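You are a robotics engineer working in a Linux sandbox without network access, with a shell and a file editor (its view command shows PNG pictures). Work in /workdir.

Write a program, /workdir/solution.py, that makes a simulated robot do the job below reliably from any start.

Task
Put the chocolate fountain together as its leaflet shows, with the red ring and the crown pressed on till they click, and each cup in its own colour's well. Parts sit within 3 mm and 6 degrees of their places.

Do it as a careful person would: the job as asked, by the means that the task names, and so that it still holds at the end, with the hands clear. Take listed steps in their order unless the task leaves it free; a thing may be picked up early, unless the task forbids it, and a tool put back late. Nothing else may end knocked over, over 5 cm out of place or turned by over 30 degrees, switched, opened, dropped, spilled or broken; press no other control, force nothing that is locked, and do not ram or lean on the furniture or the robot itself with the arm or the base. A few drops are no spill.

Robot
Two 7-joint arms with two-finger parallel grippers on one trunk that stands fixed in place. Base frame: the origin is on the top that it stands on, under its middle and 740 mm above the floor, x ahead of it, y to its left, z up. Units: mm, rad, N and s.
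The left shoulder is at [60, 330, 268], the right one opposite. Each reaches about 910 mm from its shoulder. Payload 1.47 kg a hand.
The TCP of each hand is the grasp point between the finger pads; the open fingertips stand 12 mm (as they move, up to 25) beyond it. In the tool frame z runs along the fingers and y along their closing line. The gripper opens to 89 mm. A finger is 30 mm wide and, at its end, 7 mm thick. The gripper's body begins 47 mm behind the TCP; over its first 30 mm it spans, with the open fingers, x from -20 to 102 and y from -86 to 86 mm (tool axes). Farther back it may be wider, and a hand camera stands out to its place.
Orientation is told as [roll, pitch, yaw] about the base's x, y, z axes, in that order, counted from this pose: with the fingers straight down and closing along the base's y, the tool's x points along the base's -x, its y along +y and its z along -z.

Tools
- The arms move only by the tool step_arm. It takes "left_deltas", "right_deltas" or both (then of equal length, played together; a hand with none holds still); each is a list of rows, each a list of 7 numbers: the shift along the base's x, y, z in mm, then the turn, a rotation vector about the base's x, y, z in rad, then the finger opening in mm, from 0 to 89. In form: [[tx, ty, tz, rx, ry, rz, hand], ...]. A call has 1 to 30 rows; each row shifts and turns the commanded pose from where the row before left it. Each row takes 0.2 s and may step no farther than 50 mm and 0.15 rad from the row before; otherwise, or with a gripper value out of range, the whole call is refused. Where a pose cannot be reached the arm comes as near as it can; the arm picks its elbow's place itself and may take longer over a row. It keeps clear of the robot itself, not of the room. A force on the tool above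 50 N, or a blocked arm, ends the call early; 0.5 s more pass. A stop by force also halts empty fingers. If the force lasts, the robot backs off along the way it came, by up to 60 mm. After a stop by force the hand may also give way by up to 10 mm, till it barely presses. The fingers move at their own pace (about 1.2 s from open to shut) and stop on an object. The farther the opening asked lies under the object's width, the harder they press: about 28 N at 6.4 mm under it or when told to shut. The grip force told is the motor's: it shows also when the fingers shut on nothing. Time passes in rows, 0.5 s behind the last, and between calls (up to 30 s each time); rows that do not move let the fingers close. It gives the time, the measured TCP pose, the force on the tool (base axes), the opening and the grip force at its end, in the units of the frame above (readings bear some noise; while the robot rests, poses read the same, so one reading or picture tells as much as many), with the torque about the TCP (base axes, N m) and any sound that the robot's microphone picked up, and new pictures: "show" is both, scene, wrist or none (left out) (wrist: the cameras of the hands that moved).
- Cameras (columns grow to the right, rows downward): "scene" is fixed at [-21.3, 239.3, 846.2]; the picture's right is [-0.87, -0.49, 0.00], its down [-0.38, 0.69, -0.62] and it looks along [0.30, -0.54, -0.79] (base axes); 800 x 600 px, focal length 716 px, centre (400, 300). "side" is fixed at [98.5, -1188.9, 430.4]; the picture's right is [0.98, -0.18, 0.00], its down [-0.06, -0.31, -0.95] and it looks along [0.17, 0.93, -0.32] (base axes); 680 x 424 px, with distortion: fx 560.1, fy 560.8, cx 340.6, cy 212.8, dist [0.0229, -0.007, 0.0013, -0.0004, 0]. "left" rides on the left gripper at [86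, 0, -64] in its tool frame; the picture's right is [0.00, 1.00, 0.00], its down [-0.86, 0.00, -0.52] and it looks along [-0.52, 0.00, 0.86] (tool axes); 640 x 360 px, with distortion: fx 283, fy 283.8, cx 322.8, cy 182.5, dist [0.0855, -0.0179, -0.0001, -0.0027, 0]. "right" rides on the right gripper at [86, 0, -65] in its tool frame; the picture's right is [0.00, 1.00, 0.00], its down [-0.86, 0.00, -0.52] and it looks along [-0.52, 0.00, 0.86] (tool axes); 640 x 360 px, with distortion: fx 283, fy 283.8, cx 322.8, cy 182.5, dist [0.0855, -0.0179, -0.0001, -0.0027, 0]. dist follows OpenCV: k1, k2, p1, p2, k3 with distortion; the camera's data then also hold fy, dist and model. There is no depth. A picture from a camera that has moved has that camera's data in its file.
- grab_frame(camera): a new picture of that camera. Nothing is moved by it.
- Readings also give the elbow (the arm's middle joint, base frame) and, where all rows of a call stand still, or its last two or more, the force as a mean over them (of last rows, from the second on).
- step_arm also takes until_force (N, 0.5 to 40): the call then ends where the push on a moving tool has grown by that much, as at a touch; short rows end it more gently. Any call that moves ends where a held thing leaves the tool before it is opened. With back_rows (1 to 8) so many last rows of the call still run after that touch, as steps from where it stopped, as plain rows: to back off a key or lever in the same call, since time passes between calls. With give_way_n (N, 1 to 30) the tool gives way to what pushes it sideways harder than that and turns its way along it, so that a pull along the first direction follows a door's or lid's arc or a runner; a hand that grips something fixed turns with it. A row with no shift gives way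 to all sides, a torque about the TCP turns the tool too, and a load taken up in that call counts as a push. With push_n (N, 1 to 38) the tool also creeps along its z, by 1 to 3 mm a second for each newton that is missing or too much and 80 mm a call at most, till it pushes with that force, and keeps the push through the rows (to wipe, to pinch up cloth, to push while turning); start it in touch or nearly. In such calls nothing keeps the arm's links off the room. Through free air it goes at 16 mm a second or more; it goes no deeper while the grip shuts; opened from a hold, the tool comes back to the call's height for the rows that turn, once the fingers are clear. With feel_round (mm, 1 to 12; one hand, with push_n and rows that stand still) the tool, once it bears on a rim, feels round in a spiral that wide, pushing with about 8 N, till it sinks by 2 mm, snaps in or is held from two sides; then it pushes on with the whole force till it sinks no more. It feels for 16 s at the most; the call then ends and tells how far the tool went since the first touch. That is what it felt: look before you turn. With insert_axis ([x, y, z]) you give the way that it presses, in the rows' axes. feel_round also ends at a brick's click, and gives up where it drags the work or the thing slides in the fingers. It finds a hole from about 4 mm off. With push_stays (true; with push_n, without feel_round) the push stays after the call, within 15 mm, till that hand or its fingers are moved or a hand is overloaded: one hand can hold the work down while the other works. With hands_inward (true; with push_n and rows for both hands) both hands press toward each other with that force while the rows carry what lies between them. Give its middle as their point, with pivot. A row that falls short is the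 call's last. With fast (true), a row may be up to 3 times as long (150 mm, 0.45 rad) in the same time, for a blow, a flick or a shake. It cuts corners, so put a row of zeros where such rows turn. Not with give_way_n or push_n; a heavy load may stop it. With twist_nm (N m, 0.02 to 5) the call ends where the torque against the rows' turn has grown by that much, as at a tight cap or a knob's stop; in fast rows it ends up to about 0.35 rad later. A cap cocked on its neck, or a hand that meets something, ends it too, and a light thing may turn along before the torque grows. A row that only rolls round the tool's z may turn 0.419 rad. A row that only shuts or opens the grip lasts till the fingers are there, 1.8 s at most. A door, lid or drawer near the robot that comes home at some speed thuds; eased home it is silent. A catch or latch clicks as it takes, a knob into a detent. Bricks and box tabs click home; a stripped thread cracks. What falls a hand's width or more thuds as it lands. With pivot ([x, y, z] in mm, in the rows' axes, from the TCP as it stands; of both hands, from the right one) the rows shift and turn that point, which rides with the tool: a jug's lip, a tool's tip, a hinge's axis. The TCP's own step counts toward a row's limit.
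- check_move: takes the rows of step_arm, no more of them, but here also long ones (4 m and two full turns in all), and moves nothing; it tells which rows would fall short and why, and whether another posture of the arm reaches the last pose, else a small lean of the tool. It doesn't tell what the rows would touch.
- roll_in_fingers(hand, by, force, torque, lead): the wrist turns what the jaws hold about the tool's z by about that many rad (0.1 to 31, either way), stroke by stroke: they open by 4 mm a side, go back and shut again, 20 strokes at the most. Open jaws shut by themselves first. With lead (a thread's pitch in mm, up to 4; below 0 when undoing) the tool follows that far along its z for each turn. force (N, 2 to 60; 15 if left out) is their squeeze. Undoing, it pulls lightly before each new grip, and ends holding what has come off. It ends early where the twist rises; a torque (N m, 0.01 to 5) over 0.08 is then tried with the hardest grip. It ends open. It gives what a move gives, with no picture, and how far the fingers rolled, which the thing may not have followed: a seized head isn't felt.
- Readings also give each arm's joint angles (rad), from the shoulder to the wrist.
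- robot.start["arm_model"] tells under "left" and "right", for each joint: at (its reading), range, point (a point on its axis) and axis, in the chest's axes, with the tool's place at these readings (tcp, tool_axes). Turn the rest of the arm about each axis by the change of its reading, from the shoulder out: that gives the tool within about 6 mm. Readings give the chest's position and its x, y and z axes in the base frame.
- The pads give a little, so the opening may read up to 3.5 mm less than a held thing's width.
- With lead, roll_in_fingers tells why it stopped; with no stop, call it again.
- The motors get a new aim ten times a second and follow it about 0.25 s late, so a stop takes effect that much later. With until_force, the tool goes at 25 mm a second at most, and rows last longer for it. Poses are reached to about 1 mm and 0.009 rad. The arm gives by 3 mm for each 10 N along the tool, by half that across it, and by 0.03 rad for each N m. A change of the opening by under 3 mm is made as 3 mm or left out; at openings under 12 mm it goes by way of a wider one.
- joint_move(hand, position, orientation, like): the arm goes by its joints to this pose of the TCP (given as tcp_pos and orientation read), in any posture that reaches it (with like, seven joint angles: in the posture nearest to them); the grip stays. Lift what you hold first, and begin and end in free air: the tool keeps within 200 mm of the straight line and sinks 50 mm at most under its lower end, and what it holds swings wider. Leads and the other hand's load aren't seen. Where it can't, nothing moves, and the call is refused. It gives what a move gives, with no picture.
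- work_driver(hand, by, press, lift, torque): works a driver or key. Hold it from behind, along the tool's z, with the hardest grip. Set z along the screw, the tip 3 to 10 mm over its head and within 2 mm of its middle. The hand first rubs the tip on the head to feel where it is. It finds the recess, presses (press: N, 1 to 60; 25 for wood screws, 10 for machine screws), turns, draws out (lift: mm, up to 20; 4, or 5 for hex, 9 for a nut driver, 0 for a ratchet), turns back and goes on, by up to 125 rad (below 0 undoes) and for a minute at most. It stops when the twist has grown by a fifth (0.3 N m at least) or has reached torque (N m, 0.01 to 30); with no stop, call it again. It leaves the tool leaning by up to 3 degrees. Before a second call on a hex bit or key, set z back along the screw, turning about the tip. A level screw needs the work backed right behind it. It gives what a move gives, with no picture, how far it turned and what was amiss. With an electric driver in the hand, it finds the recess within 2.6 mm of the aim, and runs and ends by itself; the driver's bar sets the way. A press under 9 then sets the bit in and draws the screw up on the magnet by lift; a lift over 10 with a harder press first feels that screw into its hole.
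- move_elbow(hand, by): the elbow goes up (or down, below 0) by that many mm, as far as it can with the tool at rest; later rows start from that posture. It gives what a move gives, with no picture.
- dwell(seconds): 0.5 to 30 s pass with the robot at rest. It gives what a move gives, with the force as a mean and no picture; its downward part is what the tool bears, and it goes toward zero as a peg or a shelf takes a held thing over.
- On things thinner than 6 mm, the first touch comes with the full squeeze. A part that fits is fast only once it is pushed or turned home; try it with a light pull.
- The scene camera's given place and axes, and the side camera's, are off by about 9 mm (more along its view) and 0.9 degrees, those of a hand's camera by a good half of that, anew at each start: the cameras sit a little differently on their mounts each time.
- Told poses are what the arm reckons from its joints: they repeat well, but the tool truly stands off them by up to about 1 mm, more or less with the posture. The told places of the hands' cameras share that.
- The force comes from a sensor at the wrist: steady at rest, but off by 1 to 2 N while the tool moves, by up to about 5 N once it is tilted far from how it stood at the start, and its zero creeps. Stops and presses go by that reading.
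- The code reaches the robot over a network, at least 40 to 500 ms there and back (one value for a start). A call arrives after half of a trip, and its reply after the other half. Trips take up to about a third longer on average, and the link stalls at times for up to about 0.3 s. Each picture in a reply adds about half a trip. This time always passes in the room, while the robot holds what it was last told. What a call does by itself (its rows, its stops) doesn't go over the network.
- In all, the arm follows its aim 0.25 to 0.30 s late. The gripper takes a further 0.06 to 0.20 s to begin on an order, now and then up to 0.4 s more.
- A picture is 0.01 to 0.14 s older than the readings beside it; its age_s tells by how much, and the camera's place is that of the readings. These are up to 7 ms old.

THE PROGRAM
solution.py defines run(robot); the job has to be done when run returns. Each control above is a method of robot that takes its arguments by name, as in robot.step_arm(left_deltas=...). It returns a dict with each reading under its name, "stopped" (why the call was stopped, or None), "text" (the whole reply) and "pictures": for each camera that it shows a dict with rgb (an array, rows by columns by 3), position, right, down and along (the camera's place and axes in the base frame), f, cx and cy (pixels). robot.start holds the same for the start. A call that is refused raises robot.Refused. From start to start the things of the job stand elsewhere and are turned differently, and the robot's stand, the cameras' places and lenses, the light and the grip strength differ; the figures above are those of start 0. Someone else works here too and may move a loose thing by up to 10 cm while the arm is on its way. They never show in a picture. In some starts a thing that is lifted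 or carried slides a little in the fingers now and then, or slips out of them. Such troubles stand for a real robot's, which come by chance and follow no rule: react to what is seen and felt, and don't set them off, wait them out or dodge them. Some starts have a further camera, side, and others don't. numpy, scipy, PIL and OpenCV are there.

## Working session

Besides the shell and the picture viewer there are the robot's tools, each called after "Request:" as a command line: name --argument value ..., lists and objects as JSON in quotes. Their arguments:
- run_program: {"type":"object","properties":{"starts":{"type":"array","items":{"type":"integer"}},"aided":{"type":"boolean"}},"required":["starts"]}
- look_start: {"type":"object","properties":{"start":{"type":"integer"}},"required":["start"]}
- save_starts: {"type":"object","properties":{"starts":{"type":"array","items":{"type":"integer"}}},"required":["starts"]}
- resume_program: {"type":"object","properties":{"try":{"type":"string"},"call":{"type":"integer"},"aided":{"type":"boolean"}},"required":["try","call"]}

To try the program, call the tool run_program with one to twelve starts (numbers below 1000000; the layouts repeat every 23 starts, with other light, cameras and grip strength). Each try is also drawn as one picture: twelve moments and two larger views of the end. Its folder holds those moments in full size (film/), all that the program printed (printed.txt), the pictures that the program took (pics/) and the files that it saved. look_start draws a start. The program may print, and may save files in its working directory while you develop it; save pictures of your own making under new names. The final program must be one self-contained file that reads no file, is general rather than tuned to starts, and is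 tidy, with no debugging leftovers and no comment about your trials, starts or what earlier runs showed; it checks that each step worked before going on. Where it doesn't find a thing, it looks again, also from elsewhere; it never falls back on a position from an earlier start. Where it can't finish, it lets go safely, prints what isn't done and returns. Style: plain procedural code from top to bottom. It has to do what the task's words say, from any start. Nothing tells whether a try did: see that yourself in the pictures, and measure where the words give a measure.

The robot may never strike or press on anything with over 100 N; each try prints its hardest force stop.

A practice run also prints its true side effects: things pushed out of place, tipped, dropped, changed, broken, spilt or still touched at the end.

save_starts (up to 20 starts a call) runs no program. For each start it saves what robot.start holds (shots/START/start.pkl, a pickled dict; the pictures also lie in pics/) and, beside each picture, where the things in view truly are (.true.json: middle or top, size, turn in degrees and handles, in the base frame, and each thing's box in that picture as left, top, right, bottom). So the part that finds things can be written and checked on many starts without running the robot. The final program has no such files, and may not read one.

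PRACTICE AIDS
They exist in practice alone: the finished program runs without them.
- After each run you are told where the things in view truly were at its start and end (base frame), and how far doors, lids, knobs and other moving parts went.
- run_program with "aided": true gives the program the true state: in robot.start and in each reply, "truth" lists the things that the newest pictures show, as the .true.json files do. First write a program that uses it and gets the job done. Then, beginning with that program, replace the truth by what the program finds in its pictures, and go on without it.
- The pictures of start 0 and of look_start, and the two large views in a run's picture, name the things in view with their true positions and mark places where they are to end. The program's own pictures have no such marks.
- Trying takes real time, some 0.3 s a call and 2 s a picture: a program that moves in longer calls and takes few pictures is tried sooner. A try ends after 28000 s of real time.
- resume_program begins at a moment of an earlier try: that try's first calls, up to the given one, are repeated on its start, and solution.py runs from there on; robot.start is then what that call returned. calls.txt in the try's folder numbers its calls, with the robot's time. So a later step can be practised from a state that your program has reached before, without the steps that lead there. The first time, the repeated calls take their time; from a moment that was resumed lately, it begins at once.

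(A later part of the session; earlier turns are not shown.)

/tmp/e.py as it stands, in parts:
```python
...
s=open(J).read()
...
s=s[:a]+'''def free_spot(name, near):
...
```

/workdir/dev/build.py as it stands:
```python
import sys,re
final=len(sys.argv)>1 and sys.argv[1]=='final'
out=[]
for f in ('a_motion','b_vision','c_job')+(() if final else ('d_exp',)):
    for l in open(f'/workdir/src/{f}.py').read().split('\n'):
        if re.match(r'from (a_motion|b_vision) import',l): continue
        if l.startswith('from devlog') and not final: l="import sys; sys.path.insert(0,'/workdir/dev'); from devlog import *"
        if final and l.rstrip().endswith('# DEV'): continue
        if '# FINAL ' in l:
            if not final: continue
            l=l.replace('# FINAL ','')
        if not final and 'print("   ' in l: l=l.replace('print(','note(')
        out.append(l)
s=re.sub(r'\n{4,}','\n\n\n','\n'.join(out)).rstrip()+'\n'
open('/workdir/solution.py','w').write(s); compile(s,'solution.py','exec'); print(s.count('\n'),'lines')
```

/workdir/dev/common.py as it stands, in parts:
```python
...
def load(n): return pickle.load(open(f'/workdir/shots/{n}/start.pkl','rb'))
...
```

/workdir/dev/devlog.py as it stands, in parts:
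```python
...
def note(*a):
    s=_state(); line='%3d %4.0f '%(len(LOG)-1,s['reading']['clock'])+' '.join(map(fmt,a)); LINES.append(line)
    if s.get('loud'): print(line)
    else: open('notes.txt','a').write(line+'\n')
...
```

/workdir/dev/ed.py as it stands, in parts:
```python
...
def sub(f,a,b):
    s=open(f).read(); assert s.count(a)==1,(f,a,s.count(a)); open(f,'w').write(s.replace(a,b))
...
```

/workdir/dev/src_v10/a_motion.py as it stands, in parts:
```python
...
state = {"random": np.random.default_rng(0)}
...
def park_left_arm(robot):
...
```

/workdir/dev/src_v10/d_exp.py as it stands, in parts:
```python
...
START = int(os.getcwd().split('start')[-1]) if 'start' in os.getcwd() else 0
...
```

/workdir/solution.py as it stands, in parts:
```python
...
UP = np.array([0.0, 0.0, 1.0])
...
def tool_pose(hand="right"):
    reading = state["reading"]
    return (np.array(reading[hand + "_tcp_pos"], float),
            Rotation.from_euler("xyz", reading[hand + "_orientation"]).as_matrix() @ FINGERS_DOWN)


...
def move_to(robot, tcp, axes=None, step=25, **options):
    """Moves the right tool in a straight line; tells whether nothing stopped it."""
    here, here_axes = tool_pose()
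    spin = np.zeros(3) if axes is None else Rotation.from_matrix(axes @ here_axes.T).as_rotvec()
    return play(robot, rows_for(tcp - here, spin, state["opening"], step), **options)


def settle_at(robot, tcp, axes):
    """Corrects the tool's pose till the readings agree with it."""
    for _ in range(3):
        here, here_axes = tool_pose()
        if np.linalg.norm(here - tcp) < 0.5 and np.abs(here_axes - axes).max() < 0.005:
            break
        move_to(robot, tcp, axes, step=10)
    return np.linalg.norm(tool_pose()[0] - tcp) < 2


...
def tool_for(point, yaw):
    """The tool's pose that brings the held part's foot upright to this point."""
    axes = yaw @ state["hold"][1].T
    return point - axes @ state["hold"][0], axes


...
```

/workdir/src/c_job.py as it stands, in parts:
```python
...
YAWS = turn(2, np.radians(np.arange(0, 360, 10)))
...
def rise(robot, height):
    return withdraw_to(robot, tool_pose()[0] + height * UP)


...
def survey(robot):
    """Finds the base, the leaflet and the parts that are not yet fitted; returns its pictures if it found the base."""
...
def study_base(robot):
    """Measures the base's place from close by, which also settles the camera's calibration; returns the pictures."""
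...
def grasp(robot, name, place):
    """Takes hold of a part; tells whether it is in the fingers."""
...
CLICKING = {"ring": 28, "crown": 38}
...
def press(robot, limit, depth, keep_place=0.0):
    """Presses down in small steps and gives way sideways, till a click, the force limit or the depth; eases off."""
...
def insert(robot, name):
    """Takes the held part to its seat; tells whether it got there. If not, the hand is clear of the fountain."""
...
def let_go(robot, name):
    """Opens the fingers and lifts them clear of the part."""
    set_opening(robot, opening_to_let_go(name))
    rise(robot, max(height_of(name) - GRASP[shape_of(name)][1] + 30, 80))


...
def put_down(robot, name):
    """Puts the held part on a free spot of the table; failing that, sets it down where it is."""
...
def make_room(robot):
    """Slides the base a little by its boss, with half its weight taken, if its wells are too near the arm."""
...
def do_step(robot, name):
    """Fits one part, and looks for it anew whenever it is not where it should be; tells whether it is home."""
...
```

```bash
cd /workdir && sed -n 1022,1644p solution.py
```

```text
# ---------------------------------------------------------------- holding and carrying

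# The width between the pads, and the height of the fingertips over the part's foot.
GRASP = {"base": (34, 55), "bowl": (42, 6), "ring": (44, 1.5), "auger": (25.6, 55), "tower": (40.7, 88),
         "large tier": (54.5, 17), "medium tier": (48.5, 16.5), "small tier": (43, 16.5), "crown": (49.5, 6),
         "cup": (40, 13)}
# How far a part may be from its place in the fingers: if it has stayed, slid down, or slid and tipped.
SLIDES = [[1, 1, 0, 0, 0, 0.1], [1.5, 1.5, 12, 0, 0, 0.4], [6, 2, 12, 0.05, 0.25, 0.4]]
CARRY_HEIGHTS = np.arange(50, 330, 15)


def width_of(name):
    return GRASP[shape_of(name)][0]


def opening_to_let_go(name):
    """The auger gets more room, so that the pads cannot hook under its flights; a cup less, as the bowl is near."""
    return width_of(name) + {"auger": 26, "cup": 6}.get(shape_of(name), 8)


def hold_for(name, lean):
    """The place of a part in the tool's frame when the hand takes it at this lean."""
    width, tips = GRASP[shape_of(name)]
    axes = (turn(1, lean) @ FINGERS_DOWN).T
    return tip_reach(width) * UP - (tips + 15 * abs(np.sin(lean))) * axes[:, 2], axes, 0.0


def tool_for(point, yaw):
    """The tool's pose that brings the held part's foot upright to this point."""
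    axes = yaw @ state["hold"][1].T
    return point - axes @ state["hold"][0], axes


def held_place():
    tcp, axes = tool_pose()
    return tcp + axes @ state["hold"][0], axes @ state["hold"][1], state["hold"][2]


def gripping():
    """Whether anything at all is squeezed between the fingers."""
    reading = state["reading"]
    return reading["right_finger_force"] > 5 and reading["right_gripper_width"] > state["opening"] + 1


def holding(name):
    return abs(state["reading"]["right_gripper_width"] + 1.5 - width_of(name)) < 4


def see_held(view, name, spans):
    """Brings the held part's place in the fingers up to date; tells whether it shows there."""
    spans = np.array(spans) * [shows_top(view, name, held_place()), 1, 1, 1, 1, name == "auger"]
    (origin, part_axes, spin), share = fit_sparingly(view, name, held_place(), spans)
    tcp, axes = tool_pose()
    if share > 0.35:
        state["hold"] = (origin - tcp) @ axes, axes.T @ part_axes, spin
    return share > 0.35


def behind_load(view, name):
    """The view with what the held part covers marked as hidden."""
    origin, axes, _ = held_place()
    rims = [(r + 3) * heading(np.arange(0, 6.2, 0.2)) + z * UP for r, z in SECTION[shape_of(name)]]
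    return dict(view, load=origin + np.vstack(rims) @ axes.T)


def load_balls(name):
    """Balls round the held part, in the tool's frame."""
    balls = [(*((r - 6) * heading(angle) + z * UP), 7) for r, z in SECTION[shape_of(name)] if r > 10
             for angle in np.arange(0, 6.2, 0.78)]
    return carried(np.array(balls), *state["hold"][:2])


def table_station(name, point):
    """A part's place on the table, the least and greatest height over it, the opening, and what is in the way."""
    hover = max(height_of(name) - GRASP[shape_of(name)][1] + 50, 100)
    return point, 0, hover, width_of(name) + state["spare opening"], obstacles(name)


def free_spot(name, near, failed):
    """A point with room for this part and the hand, well inside the stretch of table on which parts were seen."""
    points = np.array([(x, y, 0) for x in range(130, 450, 10) for y in range(-650, 150, 10)], float)
    inset = np.array([cv2.pointPolygonTest(state["ground"], (x, y), True) for x, y, _ in points])
    room = gap_to_room(np.c_[points, 0 * points[:, 0]][:, None], obstacles(name) + failed)
    room -= max(SECTION[shape_of(name)])[0]
    from_column = np.linalg.norm((points - SHOULDER["right"])[:, :2], axis=1)
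    merit = np.minimum(room, 80) + 0.5 * np.minimum(from_column, 280) + 0.4 * np.minimum(inset, 80)
    merit -= 0.1 * np.linalg.norm(points - near, axis=1) + 300 * (room < 10) + 1000 * (inset < -10)
    return points[np.argmax(merit)]


def seat_station(name):
    """The same for a part's seat. Where the palm would meet the fountain's top, the part is let go that much higher."""
    seat, opening = state["base"][0] + seat_of(name, state["base"][2]), opening_to_let_go(name)
    if name in CUPS:
        return seat, 0, 90, opening, [c for c in obstacles(name) if np.hypot(*(seat[:2] - c[:2])) > 5]
    origin, axes, _ = state["hold"]
    palm = (np.array([[-20, 0, -47], [20, 0, -47]]) - origin) @ axes[:, 2]
    top = fountain_top() - seat[2]
    return seat, max(top + 3 - palm.min(), 0), top + 40, opening, obstacles(name, "base")


def resting_yaws():
    """The ways for the held part to be put down: upright, or on its side if the hand holds it upside down."""
    fingers = state["hold"][1][2]
    return YAWS if fingers[2] < 0 else YAWS @ turn(1, np.copysign(np.pi / 2, fingers[0]))


def resting_station(name, near, failed=()):
    """The station at which to put the held part down on the table."""
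    height = 0 if resting_yaws() is YAWS else LYING_RADIUS[shape_of(name)]
    return table_station(name, free_spot(name, near, list(failed)) + height * UP)


def plan_station(point, low, high, opening, cylinders, yaws=None):
    """Ways to move the hold up and down at a station: postures at the top, with their yaws, clearances and costs."""
    yaws = resting_yaws() if yaws is None else yaws
    tcp, axes = tool_for(point, yaws)
    lines = tcp[:, None] + np.linspace(low, high, 4)[:, None] * UP
    q, index, gap, cost = free_postures(axes, lines, opening, cylinders, state["shunned"])
    return q, yaws[index], gap, cost


def shun(yaw):
    """Makes the planner avoid this yaw and those near it."""
    state["shunned"] = state["shunned"] + 12 * (YAWS[:, :, 1] @ yaw[:, 1] > 0.8)


def carry_path(name, start, end):
    """Postures and tool poses that take a part upright and low between two postures, over bare table for choice."""
    cylinders, load, along = obstacles(name), load_balls(name), np.linspace(0, 1, 21)
    q = np.linspace(start, end, len(along))
    origins, frames = link_frames(q)
    column = SHOULDER["right"] * [1, 1, 0]
    x, y, z = (origins[:, 7] + frames[:, 7] @ state["hold"][0] - column).T
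    turned = frames[:, 7] @ state["hold"][1]
    if turned[[0, -1], 2, 2].min() < 0.7:
        return None
    yaw = np.unwrap(np.arctan2(turned[:, 1, 0] - turned[:, 0, 1], turned[:, 0, 0] + turned[:, 1, 1]))
    radius, bearing, yaw = (v[0] + along * (v[-1] - v[0]) for v in (np.hypot(x, y), np.arctan2(y, x), yaw))
    ways = []
    for bulge in (0, 50, -50, 100, -100, 150):
        points = column + (radius + bulge * np.sin(np.pi * along))[:, None] * heading(bearing)
        tcp, axes = tool_for(points, turn(2, yaw))
        raised = tcp[:, None] + CARRY_HEIGHTS[:, None] * UP
        gaps = hand_clearance(raised, axes[:, None], width_of(name), cylinders, load)
        needed = np.maximum(((gaps < 15) * (CARRY_HEIGHTS + 15)).max(1), np.where(along < 1, CARRY_HEIGHTS[0], z[-1]))
        heights = (needed - 600 * np.maximum(np.abs(along[:, None] - along) - along[1], 0)).max(1)
        over_things = gap_to_room(carried(load, tcp, axes), cylinders) < 8
        if heights.max() <= CARRY_HEIGHTS[-1]:
            risk = np.linalg.norm(np.diff(points, axis=0), axis=1) @ (50 + heights + 150 * over_things)[1:]
            ways.append((risk, tcp + heights[:, None] * UP, axes))
    for _, tcp, axes in sorted(ways, key=first):
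        path, reached = follow(q, tcp, axes)
        smooth = reached.all() and np.abs(np.diff(path, axis=0)).max() < 0.4
        if smooth and arm_clearance(path, width_of(name), cylinders, load).min() > 0:
            return path, tcp, axes
    return None


def plan_carry(name, starts, costs, station):
    """The best carry from one of these postures to a station, or None if there is no room at either end.

    Returns the index of its start, its last posture with that one's yaw and clearance, and its upright path if any."""
    ends, yaws, gaps, end_costs = plan_station(*station)
    cost = joint_distance(starts[:, None], ends) + costs[:, None] + end_costs
    fallback = None
    for _ in range(8 if cost.size else 0):
        i, j = np.unravel_index(np.argmin(cost), cost.shape)
        plan = i, ends[j], yaws[j], gaps[j], carry_path(name, starts[i], ends[j])
        if plan[4] is not None:
            return plan
        fallback = fallback or plan
        cost += 20 * np.outer(joint_distance(starts, starts[i]) < 2.5, joint_distance(ends, ends[j]) < 2.5)
    return fallback


def plan_grasp(name, point):
    """Chooses a hold that leaves room to take, carry and fit a part; returns the posture and yaw over it, or None."""
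    leans = (0.7, 0.5, 0.85, -0.7, -0.5, -0.85, 0.3, 0) if name in CUPS else (0, 0.2, -0.2, 0.35, -0.35)
    choices = []
    for rank, lean in enumerate(leans):
        state["hold"] = hold_for(name, lean)
        starts, yaws, gaps, costs = plan_station(*table_station(name, point))
        if not len(starts):
            continue
        costs = costs + 0.25 * joint_distance(starts, joints())
        i, room = np.argmin(costs), ENOUGH_ROOM
        if name != "base":
            plan = plan_carry(name, starts, costs, seat_station(name))
            if plan is None:
                continue
            i, room = plan[0], min(plan[3], ENOUGH_ROOM) - 10 * (plan[4] is None)
        choices.append((min(room, gaps[i], 10) - 0.4 * rank, lean, starts[i], yaws[i]))
        if min(room, gaps[i]) > 8:
            break
    if not choices:
        return None
    _, lean, posture, yaw = max(choices, key=first)
    state["hold"] = hold_for(name, lean)
    return posture, yaw


def plan_turning_grasp(name, place):
    """The same for a part that lies or stands upside down: the hand leans, so that it can give it a quarter turn."""
    choices, deeper = [], 9 if name in CUPS else 0
    for rank, lean in enumerate((-0.8, 0.8, -0.65, 0.65, -1, 1, -0.5, 0.5, -1.2, 1.2, -1.4, 1.4)):
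        origin, axes, spin = hold_for(name, lean)
        state["hold"] = origin - 7 * (abs(lean) - 0.8) * UP + deeper * axes[:, 2], axes, spin
        ways = place[1] @ turn(2, [0, np.pi])
        if not is_lying(place):
            state["hold"], ways = end_for_end(name, state["hold"]), YAWS @ place[1]
        q, yaws, gaps, costs = plan_station(*table_station(name, place[0]), ways)
        end_gaps = plan_station(*resting_station(name, place[0]))[2] if len(q) else []
        if len(end_gaps):
            best = np.argmin(costs + 0.25 * joint_distance(q, joints()))
            choices.append((min(gaps[best], max(end_gaps), 10) - 0.4 * rank, state["hold"], q[best], yaws[best]))
    if not choices:
        return None
    _, state["hold"], posture, yaw = max(choices, key=first)
    return posture, yaw


def follow_path(robot, path, tcp, axes):
    """Moves the tool slowly through these poses, and keeps the arm to the postures planned for them."""
    for part in np.array_split(np.arange(len(path)), 5):
        rows, (here, here_axes) = [], tool_pose()
        for k in part:
            spin = Rotation.from_matrix(axes[k] @ here_axes.T).as_rotvec()
            rows += rows_for(tcp[k] - here, spin, state["opening"], 20)
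            here, here_axes = tcp[k], axes[k]
        if not play(robot, rows):
            return False
        if links_apart(joints(), path[part[-1]]) > 20:
            step_joints(robot, path[part[-1]])
        if state["reading"]["stopped"] or np.linalg.norm(tool_pose()[0] - here) > 10:
            return False
    return True


def carry(robot, name, station):
    """Takes the held part to the top of a station; returns the yaw at which it got there, or None."""
    plan = plan_carry(name, joints()[None], np.zeros(1), station)
    if plan is None:
        return None
    _, posture, yaw, _, path = plan
    if path is None:
        rise_clear(robot)
        arrived = gripping() and travel(robot, posture, obstacles(name), load_balls(name))
    else:
        arrived = follow_path(robot, *path)
    if arrived and settle_at(robot, *tool_for(station[0] + station[2] * UP, yaw)):
        return yaw
    shun(yaw)
    return None


def go_down_to(robot, name, place, yaw):
    """Lowers the open hand round a part, looking on the way; returns the part's place, or None if it has gone."""
    views = []
    for height in (20, 0):
        views.append(look(robot))
        quality, found = rate(views[-1:], name, place, 8)
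        if quality < least_quality(name, place) - 0.1:
            return None
        note_sightings(views[-1:], name, found, 2)
        calibrate()
        found = rate(views, name, place, 8)[1]
        place, yaw = found, found[1] @ place[1].T @ yaw
        settle_at(robot, *tool_for(place[0] + (held_place()[0][2] - place[0][2]) * UP, yaw))
        if not move_to(robot, *tool_for(place[0] + height * UP, yaw), step=4, until_force=6):
            state["spare opening"] = 7
            shun(yaw)
            return None
    if settle_at(robot, *tool_for(place[0], yaw)):
        return place
    shun(yaw)
    return None


def grasp(robot, name, place):
    """Takes hold of a part; tells whether it is in the fingers."""
    plan = plan_grasp(name, place[0]) if is_upright(place) else plan_turning_grasp(name, place)
    if plan is None:
        state["spare opening"] = 7
        state["loose"].pop(name, None)
        return False
    (posture, yaw), (point, _, hover, opening, _) = plan, table_station(name, place[0])
    set_opening(robot, opening)
    if not (travel(robot, posture, obstacles()) and settle_at(robot, *tool_for(point + hover * UP, yaw))):
        shun(yaw)
        return False
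    state["loose"].pop(name, None)
    place = go_down_to(robot, name, place, yaw)
    if place is not None:
        set_opening(robot, width_of(name) - 9)
        if holding(name):
            turned = place[1].T @ yaw
            state["hold"] = (*state["hold"][:2], place[2] - np.arctan2(turned[1, 0], turned[0, 0]))
            see_held(look(robot), name, [[3, 2, 0, 0, 0, 0.3]])
            return True
        set_opening(robot, opening)
    rise(robot, point[2] + hover - held_place()[0][2])
    return False


# ---------------------------------------------------------------- fitting a part

# The parts that click, each with the opening that sets the fingertips on its rim.
CLICKING = {"ring": 28, "crown": 38}


def force():
    return np.array(state["reading"]["right_force"], float) - state["free force"]


def note_free_force():
    state["free force"] = np.array(state["reading"]["right_force"], float)


def clicked():
    return "snap" in state["heard"]


def lower(robot, point, yaw):
    """Lowers the held part's foot to the point, or till it touches something; tells whether it touched."""
    height = held_place()[0][2] - point[2]
    for over in np.linspace(height, 0, int(abs(height) / 30) + 2)[1:]:
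        if not move_to(robot, *tool_for(point + over * UP, yaw), step=2, until_force=5):
            return True
    return False


def press(robot, limit, depth, keep_place=0.0):
    """Presses down in small steps and gives way sideways, till a click, the force limit or the depth; eases off."""
    start, lost = tool_pose()[0], 0
    for _ in range(int(0.7 * limit + depth)):
        back, push = start - tool_pose()[0], force()[2]
        if clicked() or push > limit or back[2] > depth:
            break
        aside = np.clip(0.1 * force()[:2] + keep_place * back[:2], -1, 1)
        ran = play(robot, rows_for(np.r_[aside, -1.2 - 0.3 * lost], np.zeros(3), state["opening"], 2))
        lost = 0 if ran else max(push - force()[2], 0)
    for _ in range(3):
        if force()[2] > 3:
            play(robot, rows_for(0.3 * force()[2] * UP, np.zeros(3), state["opening"], 2))


def feel_for_hole(robot):
    rows = [[0, 0, 0, 0, 0, 0, float(state["opening"])]] * 5
    play(robot, rows, push_n=10, feel_round=4, insert_axis=[0, 0, -1])


def work_home(robot, name, seat, low, yaw):
    """Lowers the held part onto its seat, and feels for the way where it catches; tells whether it got there."""
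    aim = seat + (low if low > 0 else -5) * UP
    twists = [0.22, 0.22, -0.66, -0.22] if name == "auger" else []
    for remedy in twists + ["press", "press", "feel"] + twists + ["press", None]:
        touched = lower(robot, aim, yaw)
        over = held_place()[0][2] - seat[2] - low
        if not holding(name):
            return False
        if not touched:
            return over < 5
        if over < 3 or clicked():
            if low == 0:
                press(robot, 25 if name in CLICKING else 7, 3)
            return True
        if remedy == "press":
            press(robot, 10, 3)
            aim[:2] = held_place()[0][:2]
        elif remedy == "feel":
            feel_for_hole(robot)
            aim[:2] = held_place()[0][:2]
        elif remedy:
            rise(robot, 3)
            yaw = turn(2, remedy) @ yaw
            move_to(robot, *tool_for(held_place()[0], yaw))
    return False


def centre_on_pin(robot):
    """Turns the seated auger to both ends of its play on the hex pin, and leaves it halfway between them."""
    rise(robot, 1)
    pivot, ends = (held_place()[0] - tool_pose()[0]).tolist(), []
    for way in (1, -1):
        play(robot, [[0, 0, 0, 0, 0, 0.016 * way, float(state["opening"])]] * 30, twist_nm=0.06, pivot=pivot)
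        ends.append(tool_pose()[1])
    back = Rotation.from_matrix(ends[0] @ ends[1].T).as_rotvec()[2] / 2
    play(robot, rows_for(np.zeros(3), back * UP, state["opening"], 2), pivot=pivot)


def press_till_click(robot, name):
    """Presses on a seated part's upper rim with the fingertips, each time from another side, till it clicks."""
    opening = CLICKING[name]
    for _ in range(4):
        if clicked():
            break
        point = state["base"][0] + (SEAT[name] + height_of(name)) * UP
        state["hold"] = tip_reach(opening) * UP, FINGERS_DOWN, 0.0
        rise(robot, point[2] + 30 - held_place()[0][2])
        set_opening(robot, opening)
        postures_over, yaws, _, costs = plan_station(point, 0, 30, opening, obstacles("base"))
        if not len(costs):
            break
        best = np.argmin(costs + 3 * joint_distance(postures_over, joints()))
        shun(yaws[best])
        if joint_distance(postures_over[best], joints()) > 0.5 and not travel(robot, postures_over[best], obstacles()):
            continue
        settle_at(robot, *tool_for(point + 30 * UP, yaws[best]))
        see_fountain(look(robot))
        point[:2] = state["base"][0][:2]
        settle_at(robot, *tool_for(point + 14 * UP, yaws[best]))
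        note_free_force()
        lower(robot, point - 3 * UP, yaws[best])
        press(robot, 42, held_place()[0][2] - point[2] + 6, keep_place=0.6)
        if gripping():
            let_go(robot, name)


def insert(robot, name):
    """Takes the held part to its seat; tells whether it got there. If not, the hand is clear of the fountain."""
    yaw = carry(robot, name, seat_station(name))
    if yaw is None:
        return False
    note_free_force()
    for nearer in (50, 60) if name in CUPS else (28, 30):
        view = look(robot)
        if not (holding(name) and see_held(view, name, SLIDES) and see_fountain(behind_load(view, name))):
            break
        seat, low, high, _, _ = seat_station(name)
        settle_at(robot, *tool_for(seat + (high - nearer) * UP, yaw))
    else:
        state["heard"] = ""
        if work_home(robot, name, seat, low, yaw):
            return True
    seat, _, high, _, _ = seat_station(name)
    rise(robot, seat[2] + high - held_place()[0][2])
    shun(yaw)
    return False


def let_go(robot, name):
    """Opens the fingers and lifts them clear of the part."""
    set_opening(robot, opening_to_let_go(name))
    rise(robot, max(height_of(name) - GRASP[shape_of(name)][1] + 30, 80))


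def leave_well(robot, name):
    """Draws the fingers off a seated cup along their length and lifts them nearly shut.

    Lifted open, they could catch under the bowl's rim and prise the ring out of its click."""
    tcp, axes = tool_pose()
    set_opening(robot, opening_to_let_go(name))
    withdraw_to(robot, tcp + 30 * axes[:, 2] / axes[2, 2], step=5)
    if tool_pose()[0][2] > tcp[2] + 25:
        set_opening(robot, 14)
    withdraw_to(robot, tcp + 80 * UP)
    set_opening(robot, opening_to_let_go(name))


def set_down_here(robot):
    """Lowers whatever is in the fingers till it rests on something, and lets it go."""
    if gripping():
        move_to(robot, tool_pose()[0] * [1, 1, 0] + 25 * UP, step=4, until_force=5)
        set_opening(robot, min(state["reading"]["right_gripper_width"] + 10, 89))
        rise(robot, 100)


def put_down(robot, name):
    """Puts the held part on a free spot of the table; failing that, sets it down where it is."""
    failed = []
    while gripping() and len(failed) < 4:
        station = resting_station(name, held_place()[0], failed)
        point, yaw = station[0], carry(robot, name, station)
        if yaw is not None and gripping():
            for height in (40, 15):
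                see_held(look(robot), name, SLIDES)
                settle_at(robot, *tool_for(point + height * UP, yaw))
            if lower(robot, point - 10 * UP, yaw):
                let_go(robot, name)
                return
            rise(robot, 70)
        failed.append((*point[:2], 10, 0))
    set_down_here(robot)


def fit_part(robot, name):
    """Takes a part and puts it on its seat; tells whether it is seen there. One that isn't upright is only turned."""
    place = state["loose"][name]
    if not grasp(robot, name, place):
        print(f"The {name} was not taken; trying again")
        return False
    state["shunned"] = np.zeros(len(YAWS))
    if not is_upright(place):
        print(f"The {name} is not upright; turning it")
        rise(robot, 100)
        put_down(robot, name)
        return False
    if not any(holding(name) and insert(robot, name) for _ in range(2)):
        print(f"The {name} did not go in; putting it down" if gripping() else f"The {name} left the fingers")
        put_down(robot, name)
        return False
    if name == "auger":
        centre_on_pin(robot)
    if name in CUPS:
        leave_well(robot, name)
    else:
        let_go(robot, name)
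    return is_seated([look(robot)], name)


# ---------------------------------------------------------------- the job

WELL_ROOM = 155


def distances_from_column(origin, spin):
    wells = origin[..., None, :] + WELL_RADIUS * heading(np.asarray(spin)[..., None] + WELL_ANGLES)
    return wells, np.linalg.norm((wells - SHOULDER["right"])[..., :2], axis=-1)


def roomier_stand():
    """A small shift and turn of the base that leaves the hand room between the wells and the arm's column."""
    origin, _, spin = state["base"]
    shifts = np.arange(-44, 45, 2)
    x, y, turned = (a.ravel() for a in np.meshgrid(shifts, shifts, np.linspace(-0.44, 0.44, 23)))
    middles = origin + np.stack([x, y, 0 * x], 1)
    wells, distances = distances_from_column(middles, spin + turned)
    bulk_moved = np.linalg.norm(middles - origin + 27 * (heading(spin + turned) - heading(spin)), axis=1)
    cost = (np.maximum(WELL_ROOM - distances, 0) ** 2).sum(1) + np.hypot(x, y) + 40 * np.abs(turned)
    cost += 1e6 * (np.maximum(np.hypot(x, y), bulk_moved) > 44)
    for cx, cy, radius, _ in obstacles("base"):
        gap = np.minimum(np.hypot(middles[:, 0] - cx, middles[:, 1] - cy) - 66,
                         np.hypot(wells[..., 0] - cx, wells[..., 1] - cy).min(1) - 24) - radius
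        cost += 0.5 * np.maximum(35 - gap, 0) ** 2 + 1e6 * (gap < 8)
    best, staying = np.argmin(cost), np.argmin(np.hypot(x, y) + np.abs(turned))
    return (middles[best], turned[best]) if cost[best] < cost[staying] - 60 else None


def make_room(robot):
    """Slides the base a little by its boss, with half its weight taken, if its wells are too near the arm."""
    state["spare opening"] = 16
    for _ in range(3):
        stand = roomier_stand()
        if stand is None:
            return
        if grasp(robot, "base", state["base"]):
            break
        survey(robot)
        study_base(robot)
    else:
        return
    note_free_force()
    axes = tool_pose()[1]
    play(robot, rows_for(2.4 * UP, np.zeros(3), state["opening"], 2))
    play(robot, rows_for(stand[0] - held_place()[0] * [1, 1, 0], stand[1] * UP, state["opening"], 2), until_force=15)
    play(robot, rows_for(np.clip([0.15, 0.15, 0.3] * force(), -4, 4), np.zeros(3), state["opening"], 2))
    set_opening(robot, 50)
    turned = Rotation.from_matrix(tool_pose()[1] @ axes.T).as_rotvec()[2]
    state["base"] = upright(held_place()[0] * [1, 1, 0], state["base"][2] + turned)
    state["surveys"] += 1
    study_base(robot)


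def cups_in_turn():
    """The cups, those first whose wells leave the hand least room."""
    distances = distances_from_column(state["base"][0], state["base"][2])[1] - [0, 20, 0]
    return sorted(CUPS, key=lambda cup: np.interp(state["wells"][cup], WELL_ANGLES, distances))


def do_step(robot, name):
    """Fits one part, and looks for it anew whenever it is not where it should be; tells whether it is home."""
    state["shunned"], state["heard"], state["spare opening"] = np.zeros(len(YAWS)), "", 16
    for _ in range(13):
        if name in state["loose"]:
            seated = fit_part(robot, name)
        else:
            stand = state["base"][0]
            survey(robot)
            views = study_base(robot)
            if "bowl" in state["loose"] and np.linalg.norm(state["base"][0] - stand) > 15:
                print("The base has been moved")
                make_room(robot)
            seated = name not in state["loose"] and is_seated(views, name)
        if seated:
            state["fitted"].append(name)
            if name in CLICKING:
                press_till_click(robot, name)
                rise(robot, 60)
                if not clicked():
                    print(f"Not done: the {name} was not heard to click")
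            return True
    return False


def assemble(robot):
    park_left_arm(robot)
    if not any(survey(robot) for _ in range(3)):
        print("The fountain's base was not found")
        return
    study_base(robot)
    make_room(robot)
    for name in STACK:
        if not do_step(robot, name):
            return
    placed = [cup for cup in cups_in_turn() if do_step(robot, cup)]
    views = study_base(robot)
    for cup in placed:
        if not is_seated(views, cup):
            state["fitted"].remove(cup)
            do_step(robot, cup)


def run(robot):
    state.update(reading=robot.start, opening=89, heard="", leaflets=[(430, -150, 800)], mount=np.zeros(6),
                 sightings=[], surveys=0, base=None, wells={}, loose={}, fitted=[], shunned=np.zeros(len(YAWS)))
    try:
        assemble(robot)
    except robot.Refused as refusal:
        print("A move was refused:", refusal)
        set_down_here(robot)
    rise_clear(robot, 340)
    print("Not done: " + ", ".join(not_fitted()) if not_fitted() else "All parts are seen in their places")
```

```bash
cd /workdir && sed -n 262,282p runs/036_start180/calls.txt; python3 - <<'E'
import cv2,numpy as np,json
T=[]
for i in (244,252,273,275):
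    im=cv2.imread(f'runs/036_start180/pics/{i:03d}_right.png'); j=json.load(open(f'runs/036_start180/pics/{i:03d}_right.json')); print(i,{k:j[k] for k in ('position','along','right')})
    T.append(cv2.resize(im[60:360,190:440],(500,600),interpolation=cv2.INTER_CUBIC))
cv2.imwrite('/tmp/s.png',np.hstack(T))
E
```

```text
262 395.5 s joint_move
263 397.1 s step_arm
264 398.3 s joint_move
265 399.1 s step_arm
266 400.8 s joint_move
267 401.6 s step_arm
268 403.1 s joint_move
269 405.3 s joint_move
270 406.9 s step_arm
271 408.5 s joint_move
272 410.0 s joint_move
273 411.6 s joint_move
274 413.1 s joint_move
275 413.9 s step_arm
276 415.5 s joint_move
277 416.4 s step_arm
278 442.5 s step_arm
279 445.1 s joint_move
280 447.7 s joint_move
281 450.5 s joint_move
282 451.3 s step_arm
244 {'position': [213.1, -548.2, 145.3], 'along': [0.5067, 0.0887, -0.8575], 'right': [-0.1754, 0.9845, -0.0019]}
252 {'position': [293.3, -404.8, 272.0], 'along': [0.0818, 0.5105, -0.856], 'right': [-0.9859, 0.1672, 0.0056]}
273 {'position': [179.8, -559.6, 261.4], 'along': [0.488, 0.177, -0.8547], 'right': [-0.3411, 0.94, -0.0001]}
275 {'position': [179.9, -559.4, 185.7], 'along': [0.4808, 0.1737, -0.8595], 'right': [-0.3414, 0.9399, -0.0011]}
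```

```bash
cd /workdir && cat dev/ed.py && cd dev && python3 - <<'E'
from ed import *
sub(M,'''def settle_at(robot, tcp, axes):
    """Corrects the tool's pose till the readings agree with it."""''','''def settle_at(robot, tcp, axes, step=10, **options):
    """Corrects the tool's pose till the readings agree with it, or till something stops it."""''')
sub(M,'''        move_to(robot, tcp, axes, step=10)
    return np.linalg.norm(tool_pose()[0] - tcp) < 2''','''        if not move_to(robot, tcp, axes, step, **options):
            break
    return np.linalg.norm(tool_pose()[0] - tcp) < 2''')
sub(J,'''                settle_at(robot, *tool_for(point + height * UP, yaw))
''','''                settle_at(robot, *tool_for(point + height * UP, yaw), step=3, until_force=6)
''')
E
cd .. && python3 dev/build.py final && python3 dev/lint.py && diff solution.py dev/final_v10.py
```

```text
V='/workdir/src/b_vision.py'; J='/workdir/src/c_job.py'; M='/workdir/src/a_motion.py'
def sub(f,a,b):
    s=open(f).read(); assert s.count(a)==1,(f,a,s.count(a)); open(f,'w').write(s.replace(a,b))
def between(f,a,b,new):
    s=open(f).read(); assert s.count(a)==1,(a,s.count(a)); i=s.index(a); j=s.index(b,i) if b else len(s); open(f,'w').write(s[:i]+new+s[j:])
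1645 lines
unused top ['run']
257,258c257,258
< def settle_at(robot, tcp, axes, step=10, **options):
<     """Corrects the tool's pose till the readings agree with it, or till something stops it."""
---
> def settle_at(robot, tcp, axes):
>     """Corrects the tool's pose till the readings agree with it."""
263,264c263
<         if not move_to(robot, tcp, axes, step, **options):
<             break
---
>         move_to(robot, tcp, axes, step=10)
1500c1499
<                 settle_at(robot, *tool_for(point + height * UP, yaw), step=3, until_force=6)
---
>                 settle_at(robot, *tool_for(point + height * UP, yaw))
```

Request:
run_program --starts '[180]'

```text
start 180: the program ran to its end; ended at 1226 s after 788 calls; force stops 0; side effects: none; picture: runs/037_start180/film.png
truly, at the start (base frame, mm): fountain base middle [248.0, -320.0, 44.0], turned -90.0 degrees; fountain bowl middle [47.0, -176.0, 14.0], turned 41.0 degrees; fountain auger middle [296.0, -534.0, 61.0], turned -106.0 degrees; fountain tower middle [399.0, -544.0, 68.0], turned 108.0 degrees; large fountain tier middle [142.0, -504.0, 14.0], turned 164.0 degrees; medium fountain tier middle [359.0, -167.0, 14.0], turned -1.0 degrees; small fountain tier middle [471.0, -129.0, 14.0], turned 116.0 degrees; topping cup middle [323.0, -611.0, 17.0], turned -163.0 degrees; topping cup middle [301.0, -466.0, 17.0], turned 141.0 degrees; topping cup middle [234.0, -608.0, 17.0], turned 167.0 degrees; sealing ring middle [249.0, -140.0, 5.0], turned 89.0 degrees; fountain crown middle [419.0, -409.0, 12.0], turned -120.0 degrees; lid middle [720.0, -20.0, 354.0], turned 170.0 degrees; salad oil bottle middle [720.0, -20.0, 259.0], turned 170.0 degrees; bee guard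 middle [412.0, 70.0, 7.0], turned -90.0 degrees; feeder flower middle [356.0, 62.0, 5.0], turned -39.0 degrees
truly, at the end (base frame, mm): fountain base middle [280.0, -315.0, 44.0], turned -89.0 degrees; fountain bowl middle [306.0, -315.0, 64.0], turned -49.0 degrees; fountain auger middle [307.0, -314.0, 137.0], turned -30.0 degrees; fountain tower middle [307.0, -314.0, 122.0], turned 128.0 degrees; large fountain tier middle [306.0, -314.0, 108.0], turned -154.0 degrees; medium fountain tier middle [307.0, -314.0, 138.0], turned -41.0 degrees; small fountain tier middle [307.0, -314.0, 166.0], turned 116.0 degrees; topping cup middle [233.0, -254.0, 27.0], turned -114.0 degrees; topping cup middle [213.0, -316.0, 27.0], turned -148.0 degrees; topping cup middle [235.0, -376.0, 27.0], turned -153.0 degrees; sealing ring middle [307.0, -314.0, 71.0], turned 54.0 degrees; fountain crown middle [307.0, -314.0, 194.0], turned -94.0 degrees; fountain leaflet middle [584.0, -430.0, 133.0], turned -90.0 degrees; feeder basin middle [245.0, 300.0, 12.0], turned -90.0 degrees; feeder leaflet middle [584.0, 410.0, 133.0], turned -90.0 degrees; feeder flower middle [355.0, 244.0, 5.0], turned -90.0 degrees
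truly, parts that move: spinner crank turns from 0 (shut) to 360 (open) degrees: 0 at the start, 0 to 0 on the way, 0 at the end
The medium tier was not taken; trying again
The medium tier left the fingers
The pink cup left the fingers
All parts are seen in their places
```

```bash
cd /workdir && ls runs | tail -3 && diff solution.py dev/final_v10.py; cat dev/build.py; grep -n "# DEV" src/*.py | cut -c1-220
```

```text
036_start186
036_start187
037_start180
257,258c257,258
< def settle_at(robot, tcp, axes, step=10, **options):
<     """Corrects the tool's pose till the readings agree with it, or till something stops it."""
---
> def settle_at(robot, tcp, axes):
>     """Corrects the tool's pose till the readings agree with it."""
263,264c263
<         if not move_to(robot, tcp, axes, step, **options):
<             break
---
>         move_to(robot, tcp, axes, step=10)
1500c1499
<                 settle_at(robot, *tool_for(point + height * UP, yaw), step=3, until_force=6)
---
>                 settle_at(robot, *tool_for(point + height * UP, yaw))
import sys,re
final=len(sys.argv)>1 and sys.argv[1]=='final'
out=[]
for f in ('a_motion','b_vision','c_job')+(() if final else ('d_exp',)):
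    for l in open(f'/workdir/src/{f}.py').read().split('\n'):
        if re.match(r'from (a_motion|b_vision) import',l): continue
        if l.startswith('from devlog') and not final: l="import sys; sys.path.insert(0,'/workdir/dev'); from devlog import *"
        if final and l.rstrip().endswith('# DEV'): continue
        if '# FINAL ' in l:
            if not final: continue
            l=l.replace('# FINAL ','')
        if not final and 'print("   ' in l: l=l.replace('print(','note(')
        out.append(l)
s=re.sub(r'\n{4,}','\n\n\n','\n'.join(out)).rstrip()+'\n'
open('/workdir/solution.py','w').write(s); compile(s,'solution.py','exec'); print(s.count('\n'),'lines')
src/a_motion.py:243:        if np.abs(state["reading"][hand + "_force"]).max() > 45 or "force" in str(state["reading"]["stopped"]) and "until_force" not in options: print("   STOP", sys._getframe(1).f_code.co_name, sys._
src/a_motion.py:316:    if slack < 0: print("   route", k, round(float(slack), 1))  # DEV
src/a_motion.py:328:        print("   refused", joints().round(2), q.round(2), str(sys.exc_info()[1])[:160])  # DEV
src/a_motion.py:330:    if links_apart(joints(), q) > 50 or state["reading"]["stopped"]: print("   landed off", round(links_apart(joints(), q)), (joints() - q).round(2), q.round(2), state["reading"]["stopped"])  # DEV
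src/b_vision.py:1:from a_motion import *  # DEV
src/b_vision.py:433:    state["residual"] = np.sqrt(np.median(errors(x) ** 2))  # DEV
src/b_vision.py:523:    state['rated'] = rated  # DEV
src/c_job.py:1:from b_vision import *  # DEV
src/c_job.py:2:from devlog import *  # DEV
src/c_job.py:19:    record(reading)  # DEV
src/c_job.py:102:    note("survey", len(views), quality, base[0], base[2], state["leaflets"][0], mount())  # DEV
src/c_job.py:103:    note("      ", *[f"{n[:2]} {p[0][0]:.0f},{p[0][1]:.0f} {max(q for q, r, m in state['rated'] if m == n):.2f}{'' if is_upright(p) else ' LYING' if is_lying(p) else ' INVERTED'}" for n, p in state["loos
src/c_job.py:113:    note("study", len(views), state["base"][0], state["base"][2], mount())  # DEV
src/c_job.py:122:    note("   fountain", share, place[0] - state["base"][0], place[2] - state["base"][2])  # DEV
src/c_job.py:133:    note("   seated", quality, place[0] - seat)  # DEV
src/c_job.py:193:    note("   held", share, (origin - held_place()[0]) @ part_axes, (held_place()[1].T @ part_axes)[0, 2], state["reading"]["right_gripper_width"])  # DEV
src/c_job.py:340:    note(name, "lean", lean, _)  # DEV
src/c_job.py:361:    note(name, "lying lean", np.arcsin(state["hold"][1][0, 2]), _)  # DEV
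src/c_job.py:375:        trace.append((round(float(np.abs(joints() - path[part[-1]]).max()), 2), round(float(np.linalg.norm(tool_pose()[0] - here))), round(float(held_place()[0][2]))))  # DEV
src/c_job.py:394:    note("   carried", arrived, path is not None, plan[3], trace, state["reading"]["stopped"]); trace.clear()  # DEV
src/c_job.py:407:        note("   seen", quality, found[0] - place[0])  # DEV
src/c_job.py:416:            note("   blocked", held_place()[0])  # DEV
src/c_job.py:422:    note("   short", held_place()[0])  # DEV
src/c_job.py:437:        note("   not reached", state["reading"]["stopped"])  # DEV
src/c_job.py:449:        note("   no grip", state["reading"]["right_gripper_width"])  # DEV
src/c_job.py:492:        trace.append(force().round().astype(int).tolist())  # DEV
src/c_job.py:493:    note("   pressed", tool_pose()[0] - start, state["heard"], len(trace), trace[-4:], state["reading"]["right_gripper_width"]); trace.clear()  # DEV
src/c_job.py:502:    note("   felt", held_place()[0])  # DEV
src/c_job.py:512:        note("   lowered", touched, held_place()[0] - seat, state["heard"])  # DEV
src/c_job.py:519:                press(robot, 25 if name in CLICKING and not 4000 <= START < 5000 else 7, 3)  # DEV
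src/c_job.py:543:    note("   play", np.degrees(2 * back))  # DEV
src/c_job.py:610:    note("   drawn", tool_pose()[0] - tcp - 30 * axes[:, 2] / axes[2, 2], force())  # DEV
src/c_job.py:636:                note("   put down", held_place()[0])  # DEV
src/c_job.py:639:            note("   no touch", held_place()[0])  # DEV
src/c_job.py:695:    note("stand", distances[staying], distances[best], x[best], y[best], turned[best])  # DEV
src/c_job.py:716:    note("   slid", force(), state["reading"]["stopped"])  # DEV
src/c_job.py:778:        (click_experiment if 4000 <= START < 5000 else assemble if START >= 5000 else lying_experiment if START >= 3000 else cup_experiment if START >= 2000 else experiment if START >= 1000 else assemble
src/c_job.py:783:    finally:  # DEV
src/c_job.py:784:        dump()  # DEV
```

```bash
cd /workdir && cat src/d_exp.py | head -90; cat dev/devlog.py | head -50; sed -n 770,790p src/c_job.py | cut -c1-330
```

```text
import os
START = int(os.getcwd().split('start')[-1]) if 'start' in os.getcwd() else 0


def experiment(robot):
    state['spare opening'] = 16
    park_left_arm(robot); survey(robot); study_base(robot)
    names = ["tower", "auger", CUPS[START % 3]]
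    for name in names:
        for attempt in range(3):
            if name not in state["loose"]: survey(robot)
            if name in state["loose"] and grasp(robot, name, state["loose"][name]): break
        else: continue
        point = free_spot(name, held_place()[0], [])
        yaw = carry(robot, name, table_station(name, point))
        if yaw is None: put_down(robot, name); continue
        cup = name in CUPS
        for sign in ((-1 if state["hold"][1][2, 0] * -1 < 0 else 1,) if cup else (1, -1)):
            tilted = yaw @ turn(1, sign * (np.pi / 2 if cup else 0.75))
            if cup and tool_for(point, tilted)[1][2, 2] > 0: tilted = yaw @ turn(1, -sign * np.pi / 2)
            flat = tilted[:, 2] * [1, 1, 0] / np.linalg.norm(tilted[:2, 2])
            foot = point - 0.4 * height_of(name) * flat + (LYING_RADIUS[shape_of(name)] * (1.5 if cup else 0.7) + 3) * UP
            tcp, axes = tool_for(foot, tilted)
            q, ok = follow(joints()[None], tcp[None], axes[None])
            if ok[0] and arm_clearance(q, 50, obstacles(name))[0] > 0 and hand_clearance(tcp, axes, 50, obstacles(name)) > 0: break
        else:
            note("cannot topple", name); put_down(robot, name); continue
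        move_to(robot, tcp + 70 * UP, axes); move_to(robot, tcp, axes, step=5, until_force=8)
        set_opening(robot, width_of(name) + 20); rise(robot, 150)
        state["loose"][name] = (foot * [1, 1, 0] + 25 * UP, turn(2, np.arctan2(flat[1], flat[0])) @ turn(1, np.pi / 2), 0)
        note("toppled", name, foot, flat)
    survey(robot)
    for name in names:
        for attempt in range(2):
            state["shunned"] = np.zeros(len(YAWS))
            if name in state["loose"] and is_lying(state["loose"][name]):
                note("lying", name, state["loose"][name][0], state["loose"][name][1][:, 2] * 100)
                fit_part(robot, name)


def cup_experiment(robot):
    state['spare opening'] = 16
    park_left_arm(robot); survey(robot); study_base(robot)
    def turn_it(name, wrongly=False):
        state["shunned"] = np.zeros(len(YAWS))
        if name not in state["loose"]: return note("not found", name)
        if wrongly: state["loose"][name] = end_for_end(name, state["loose"][name])
        note("turning", name, wrongly, state["loose"][name][0], state["loose"][name][1][:, 2])
        fit_part(robot, name)
        if name not in state["loose"]: state["loose"][name] = upright(tool_pose()[0] * [1, 1, 0])
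    for name in CUPS: turn_it(name, True)
    survey(robot)
    for k, name in enumerate(CUPS):
        if name in state["loose"] and is_lying(state["loose"][name]): turn_it(name, k == START % 3)
    survey(robot)
    for name in CUPS:
        note("step", name, do_step(robot, name))


def lying_experiment(robot):
    global plan_grasp, resting_yaws
    state['spare opening'] = 16
    park_left_arm(robot); survey(robot); study_base(robot)
    keep = plan_grasp, resting_yaws
    def leaning(name, point):
        state["hold"] = hold_for(name, 1.0)
        q, yaws, gaps, costs = plan_station(*table_station(name, point))
        if not len(q): return None
        best = np.argmin(costs + 0.25 * joint_distance(q, joints())); return q[best], yaws[best]
    for name in ("bowl", "ring"): do_step(robot, name)
    plan_grasp = leaning
    ok = grasp(robot, "auger", state["loose"]["auger"])
    resting_yaws = lambda: YAWS @ turn(1, np.copysign(np.pi / 2, state["hold"][1][2][0]))
    if ok: rise(robot, 100); put_down(robot, "auger")
    plan_grasp, resting_yaws = keep
    note("laid down", ok)
    note("step", do_step(robot, "auger"))


def click_experiment(robot):
    park_left_arm(robot); survey(robot); study_base(robot)
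    for name in ("bowl", "ring", "auger"):
        if not do_step(robot, name): return
    state["fitted"].remove("auger")
    seat = state["base"][0] + 76 * UP
    yaw = tool_pose()[1] @ state["hold"][1]
    def auger_now():
        look(robot)
import pickle, numpy as np, sys, copy
LOG=[]; trace=[]; LINES=[]
def _state():
    f=sys._getframe(1)
    while 'state' not in f.f_globals: f=f.f_back
    return f.f_globals['state']
def fmt(x):
    if isinstance(x,(float,np.floating)): return '%.2f'%x
    if isinstance(x,np.ndarray): return '['+' '.join('%.1f'%v for v in x.ravel())+']'
    if isinstance(x,tuple): return '('+' '.join(map(fmt,x))+')'
    return str(x)
def note(*a):
    s=_state(); line='%3d %4.0f '%(len(LOG)-1,s['reading']['clock'])+' '.join(map(fmt,a)); LINES.append(line)
    if s.get('loud'): print(line)
    else: open('notes.txt','a').write(line+'\n')
def mount():
    s=_state(); return (s['mount']*[1,1,1,500,500,500],s.get('residual'))
def record(r):
    s=_state(); p=dict(r['pictures']['right']); p.update(tag=sys._getframe(2).f_code.co_name,state={k:v for k,v in r.items() if k not in('pictures',)},truth=r.get('truth'),
        mem=copy.deepcopy({k:v for k,v in s.items() if k in('mount','base','wells','loose','fitted','hold','leaflets','table colour')}))
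    import cv2; p['png']=cv2.imencode('.jpg',p.pop('rgb'),[cv2.IMWRITE_JPEG_QUALITY,98])[1]
    LOG.append(p)
def dump():
    import resource,time
    note('end rss',resource.getrusage(0).ru_maxrss//1024,'cpu',time.process_time())
    pickle.dump(LOG,open('log.pkl','wb'))
            state["fitted"].remove(cup)
            do_step(robot, cup)


def run(robot):
    state.update(reading=robot.start, opening=89, heard="", leaflets=[(430, -150, 800)], mount=np.zeros(6),
                 sightings=[], surveys=0, base=None, wells={}, loose={}, fitted=[], shunned=np.zeros(len(YAWS)))
    try:
        (click_experiment if 4000 <= START < 5000 else assemble if START >= 5000 else lying_experiment if START >= 3000 else cup_experiment if START >= 2000 else experiment if START >= 1000 else assemble)(robot)  # DEV
        # FINAL assemble(robot)
    except robot.Refused as refusal:
        print("A move was refused:", refusal)
        set_down_here(robot)
    finally:  # DEV
        dump()  # DEV
    rise_clear(robot, 340)
    print("Not done: " + ", ".join(not_fitted()) if not_fitted() else "All parts are seen in their places")
```

```bash
cd /workdir/dev && python3 - <<'E'
from ed import *
sub(J,'''        settle_at(robot, *tool_for(seat + (high - nearer) * UP, yaw))
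''','''        settle_at(robot, *tool_for(seat + (high - nearer) * UP, yaw), step=3, until_force=6)
''')
sub(J,'(click_experiment if 4000','(slid_experiment if 4000')
sub(J,'''                press(robot, 25 if name in CLICKING and not 4000 <= START < 5000 else 7, 3)  # DEV''','''                press(robot, 25 if name in CLICKING else 7, 3)  # DEV''')
open('/workdir/src/d_exp.py','a').write('''

def slid_experiment(robot):
    global see_held, play
    state['spare opening'] = 16
    park_left_arm(robot); survey(robot); study_base(robot); make_room(robot)
    keep, keep_play = see_held, play
    def loud_play(robot, rows, hand="right", **o):
        ok = keep_play(robot, rows, hand, **o)
        if not ok: note("   ended", tool_pose()[0], np.array(state["reading"]["right_force"]), state["reading"]["stopped"][:110])
        return ok
    play = loud_play
    def misbelieve(by):
        origin, axes, spin = state["hold"]; state["hold"] = origin + by * axes[:, 2], axes, spin
    state["shunned"] = np.zeros(len(YAWS))
    if grasp(robot, "auger", state["loose"]["auger"]):
        rise(robot, 60); misbelieve(28); see_held = lambda *a: False
        put_down(robot, "auger"); see_held = keep
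    note("put down test over")
    survey(robot); study_base(robot)
    for name in ("bowl", "ring"): do_step(robot, name)
    if "auger" in state["loose"] and grasp(robot, "auger", state["loose"]["auger"]):
        rise(robot, 60); misbelieve(20); see_held = lambda *a: True
        state["shunned"] = np.zeros(len(YAWS))
        ok = insert(robot, "auger"); see_held = keep
        note("insert test", ok)
        if ok: let_go(robot, "auger")
        else: put_down(robot, "auger")
    note("step", do_step(robot, "auger"))
''')
E
cd .. && python3 dev/build.py && grep -n "CLICKING else 7" src/c_job.py
```

```text
1822 lines
519:                press(robot, 25 if name in CLICKING else 7, 3)  # DEV
520:                # FINAL press(robot, 25 if name in CLICKING else 7, 3)
```

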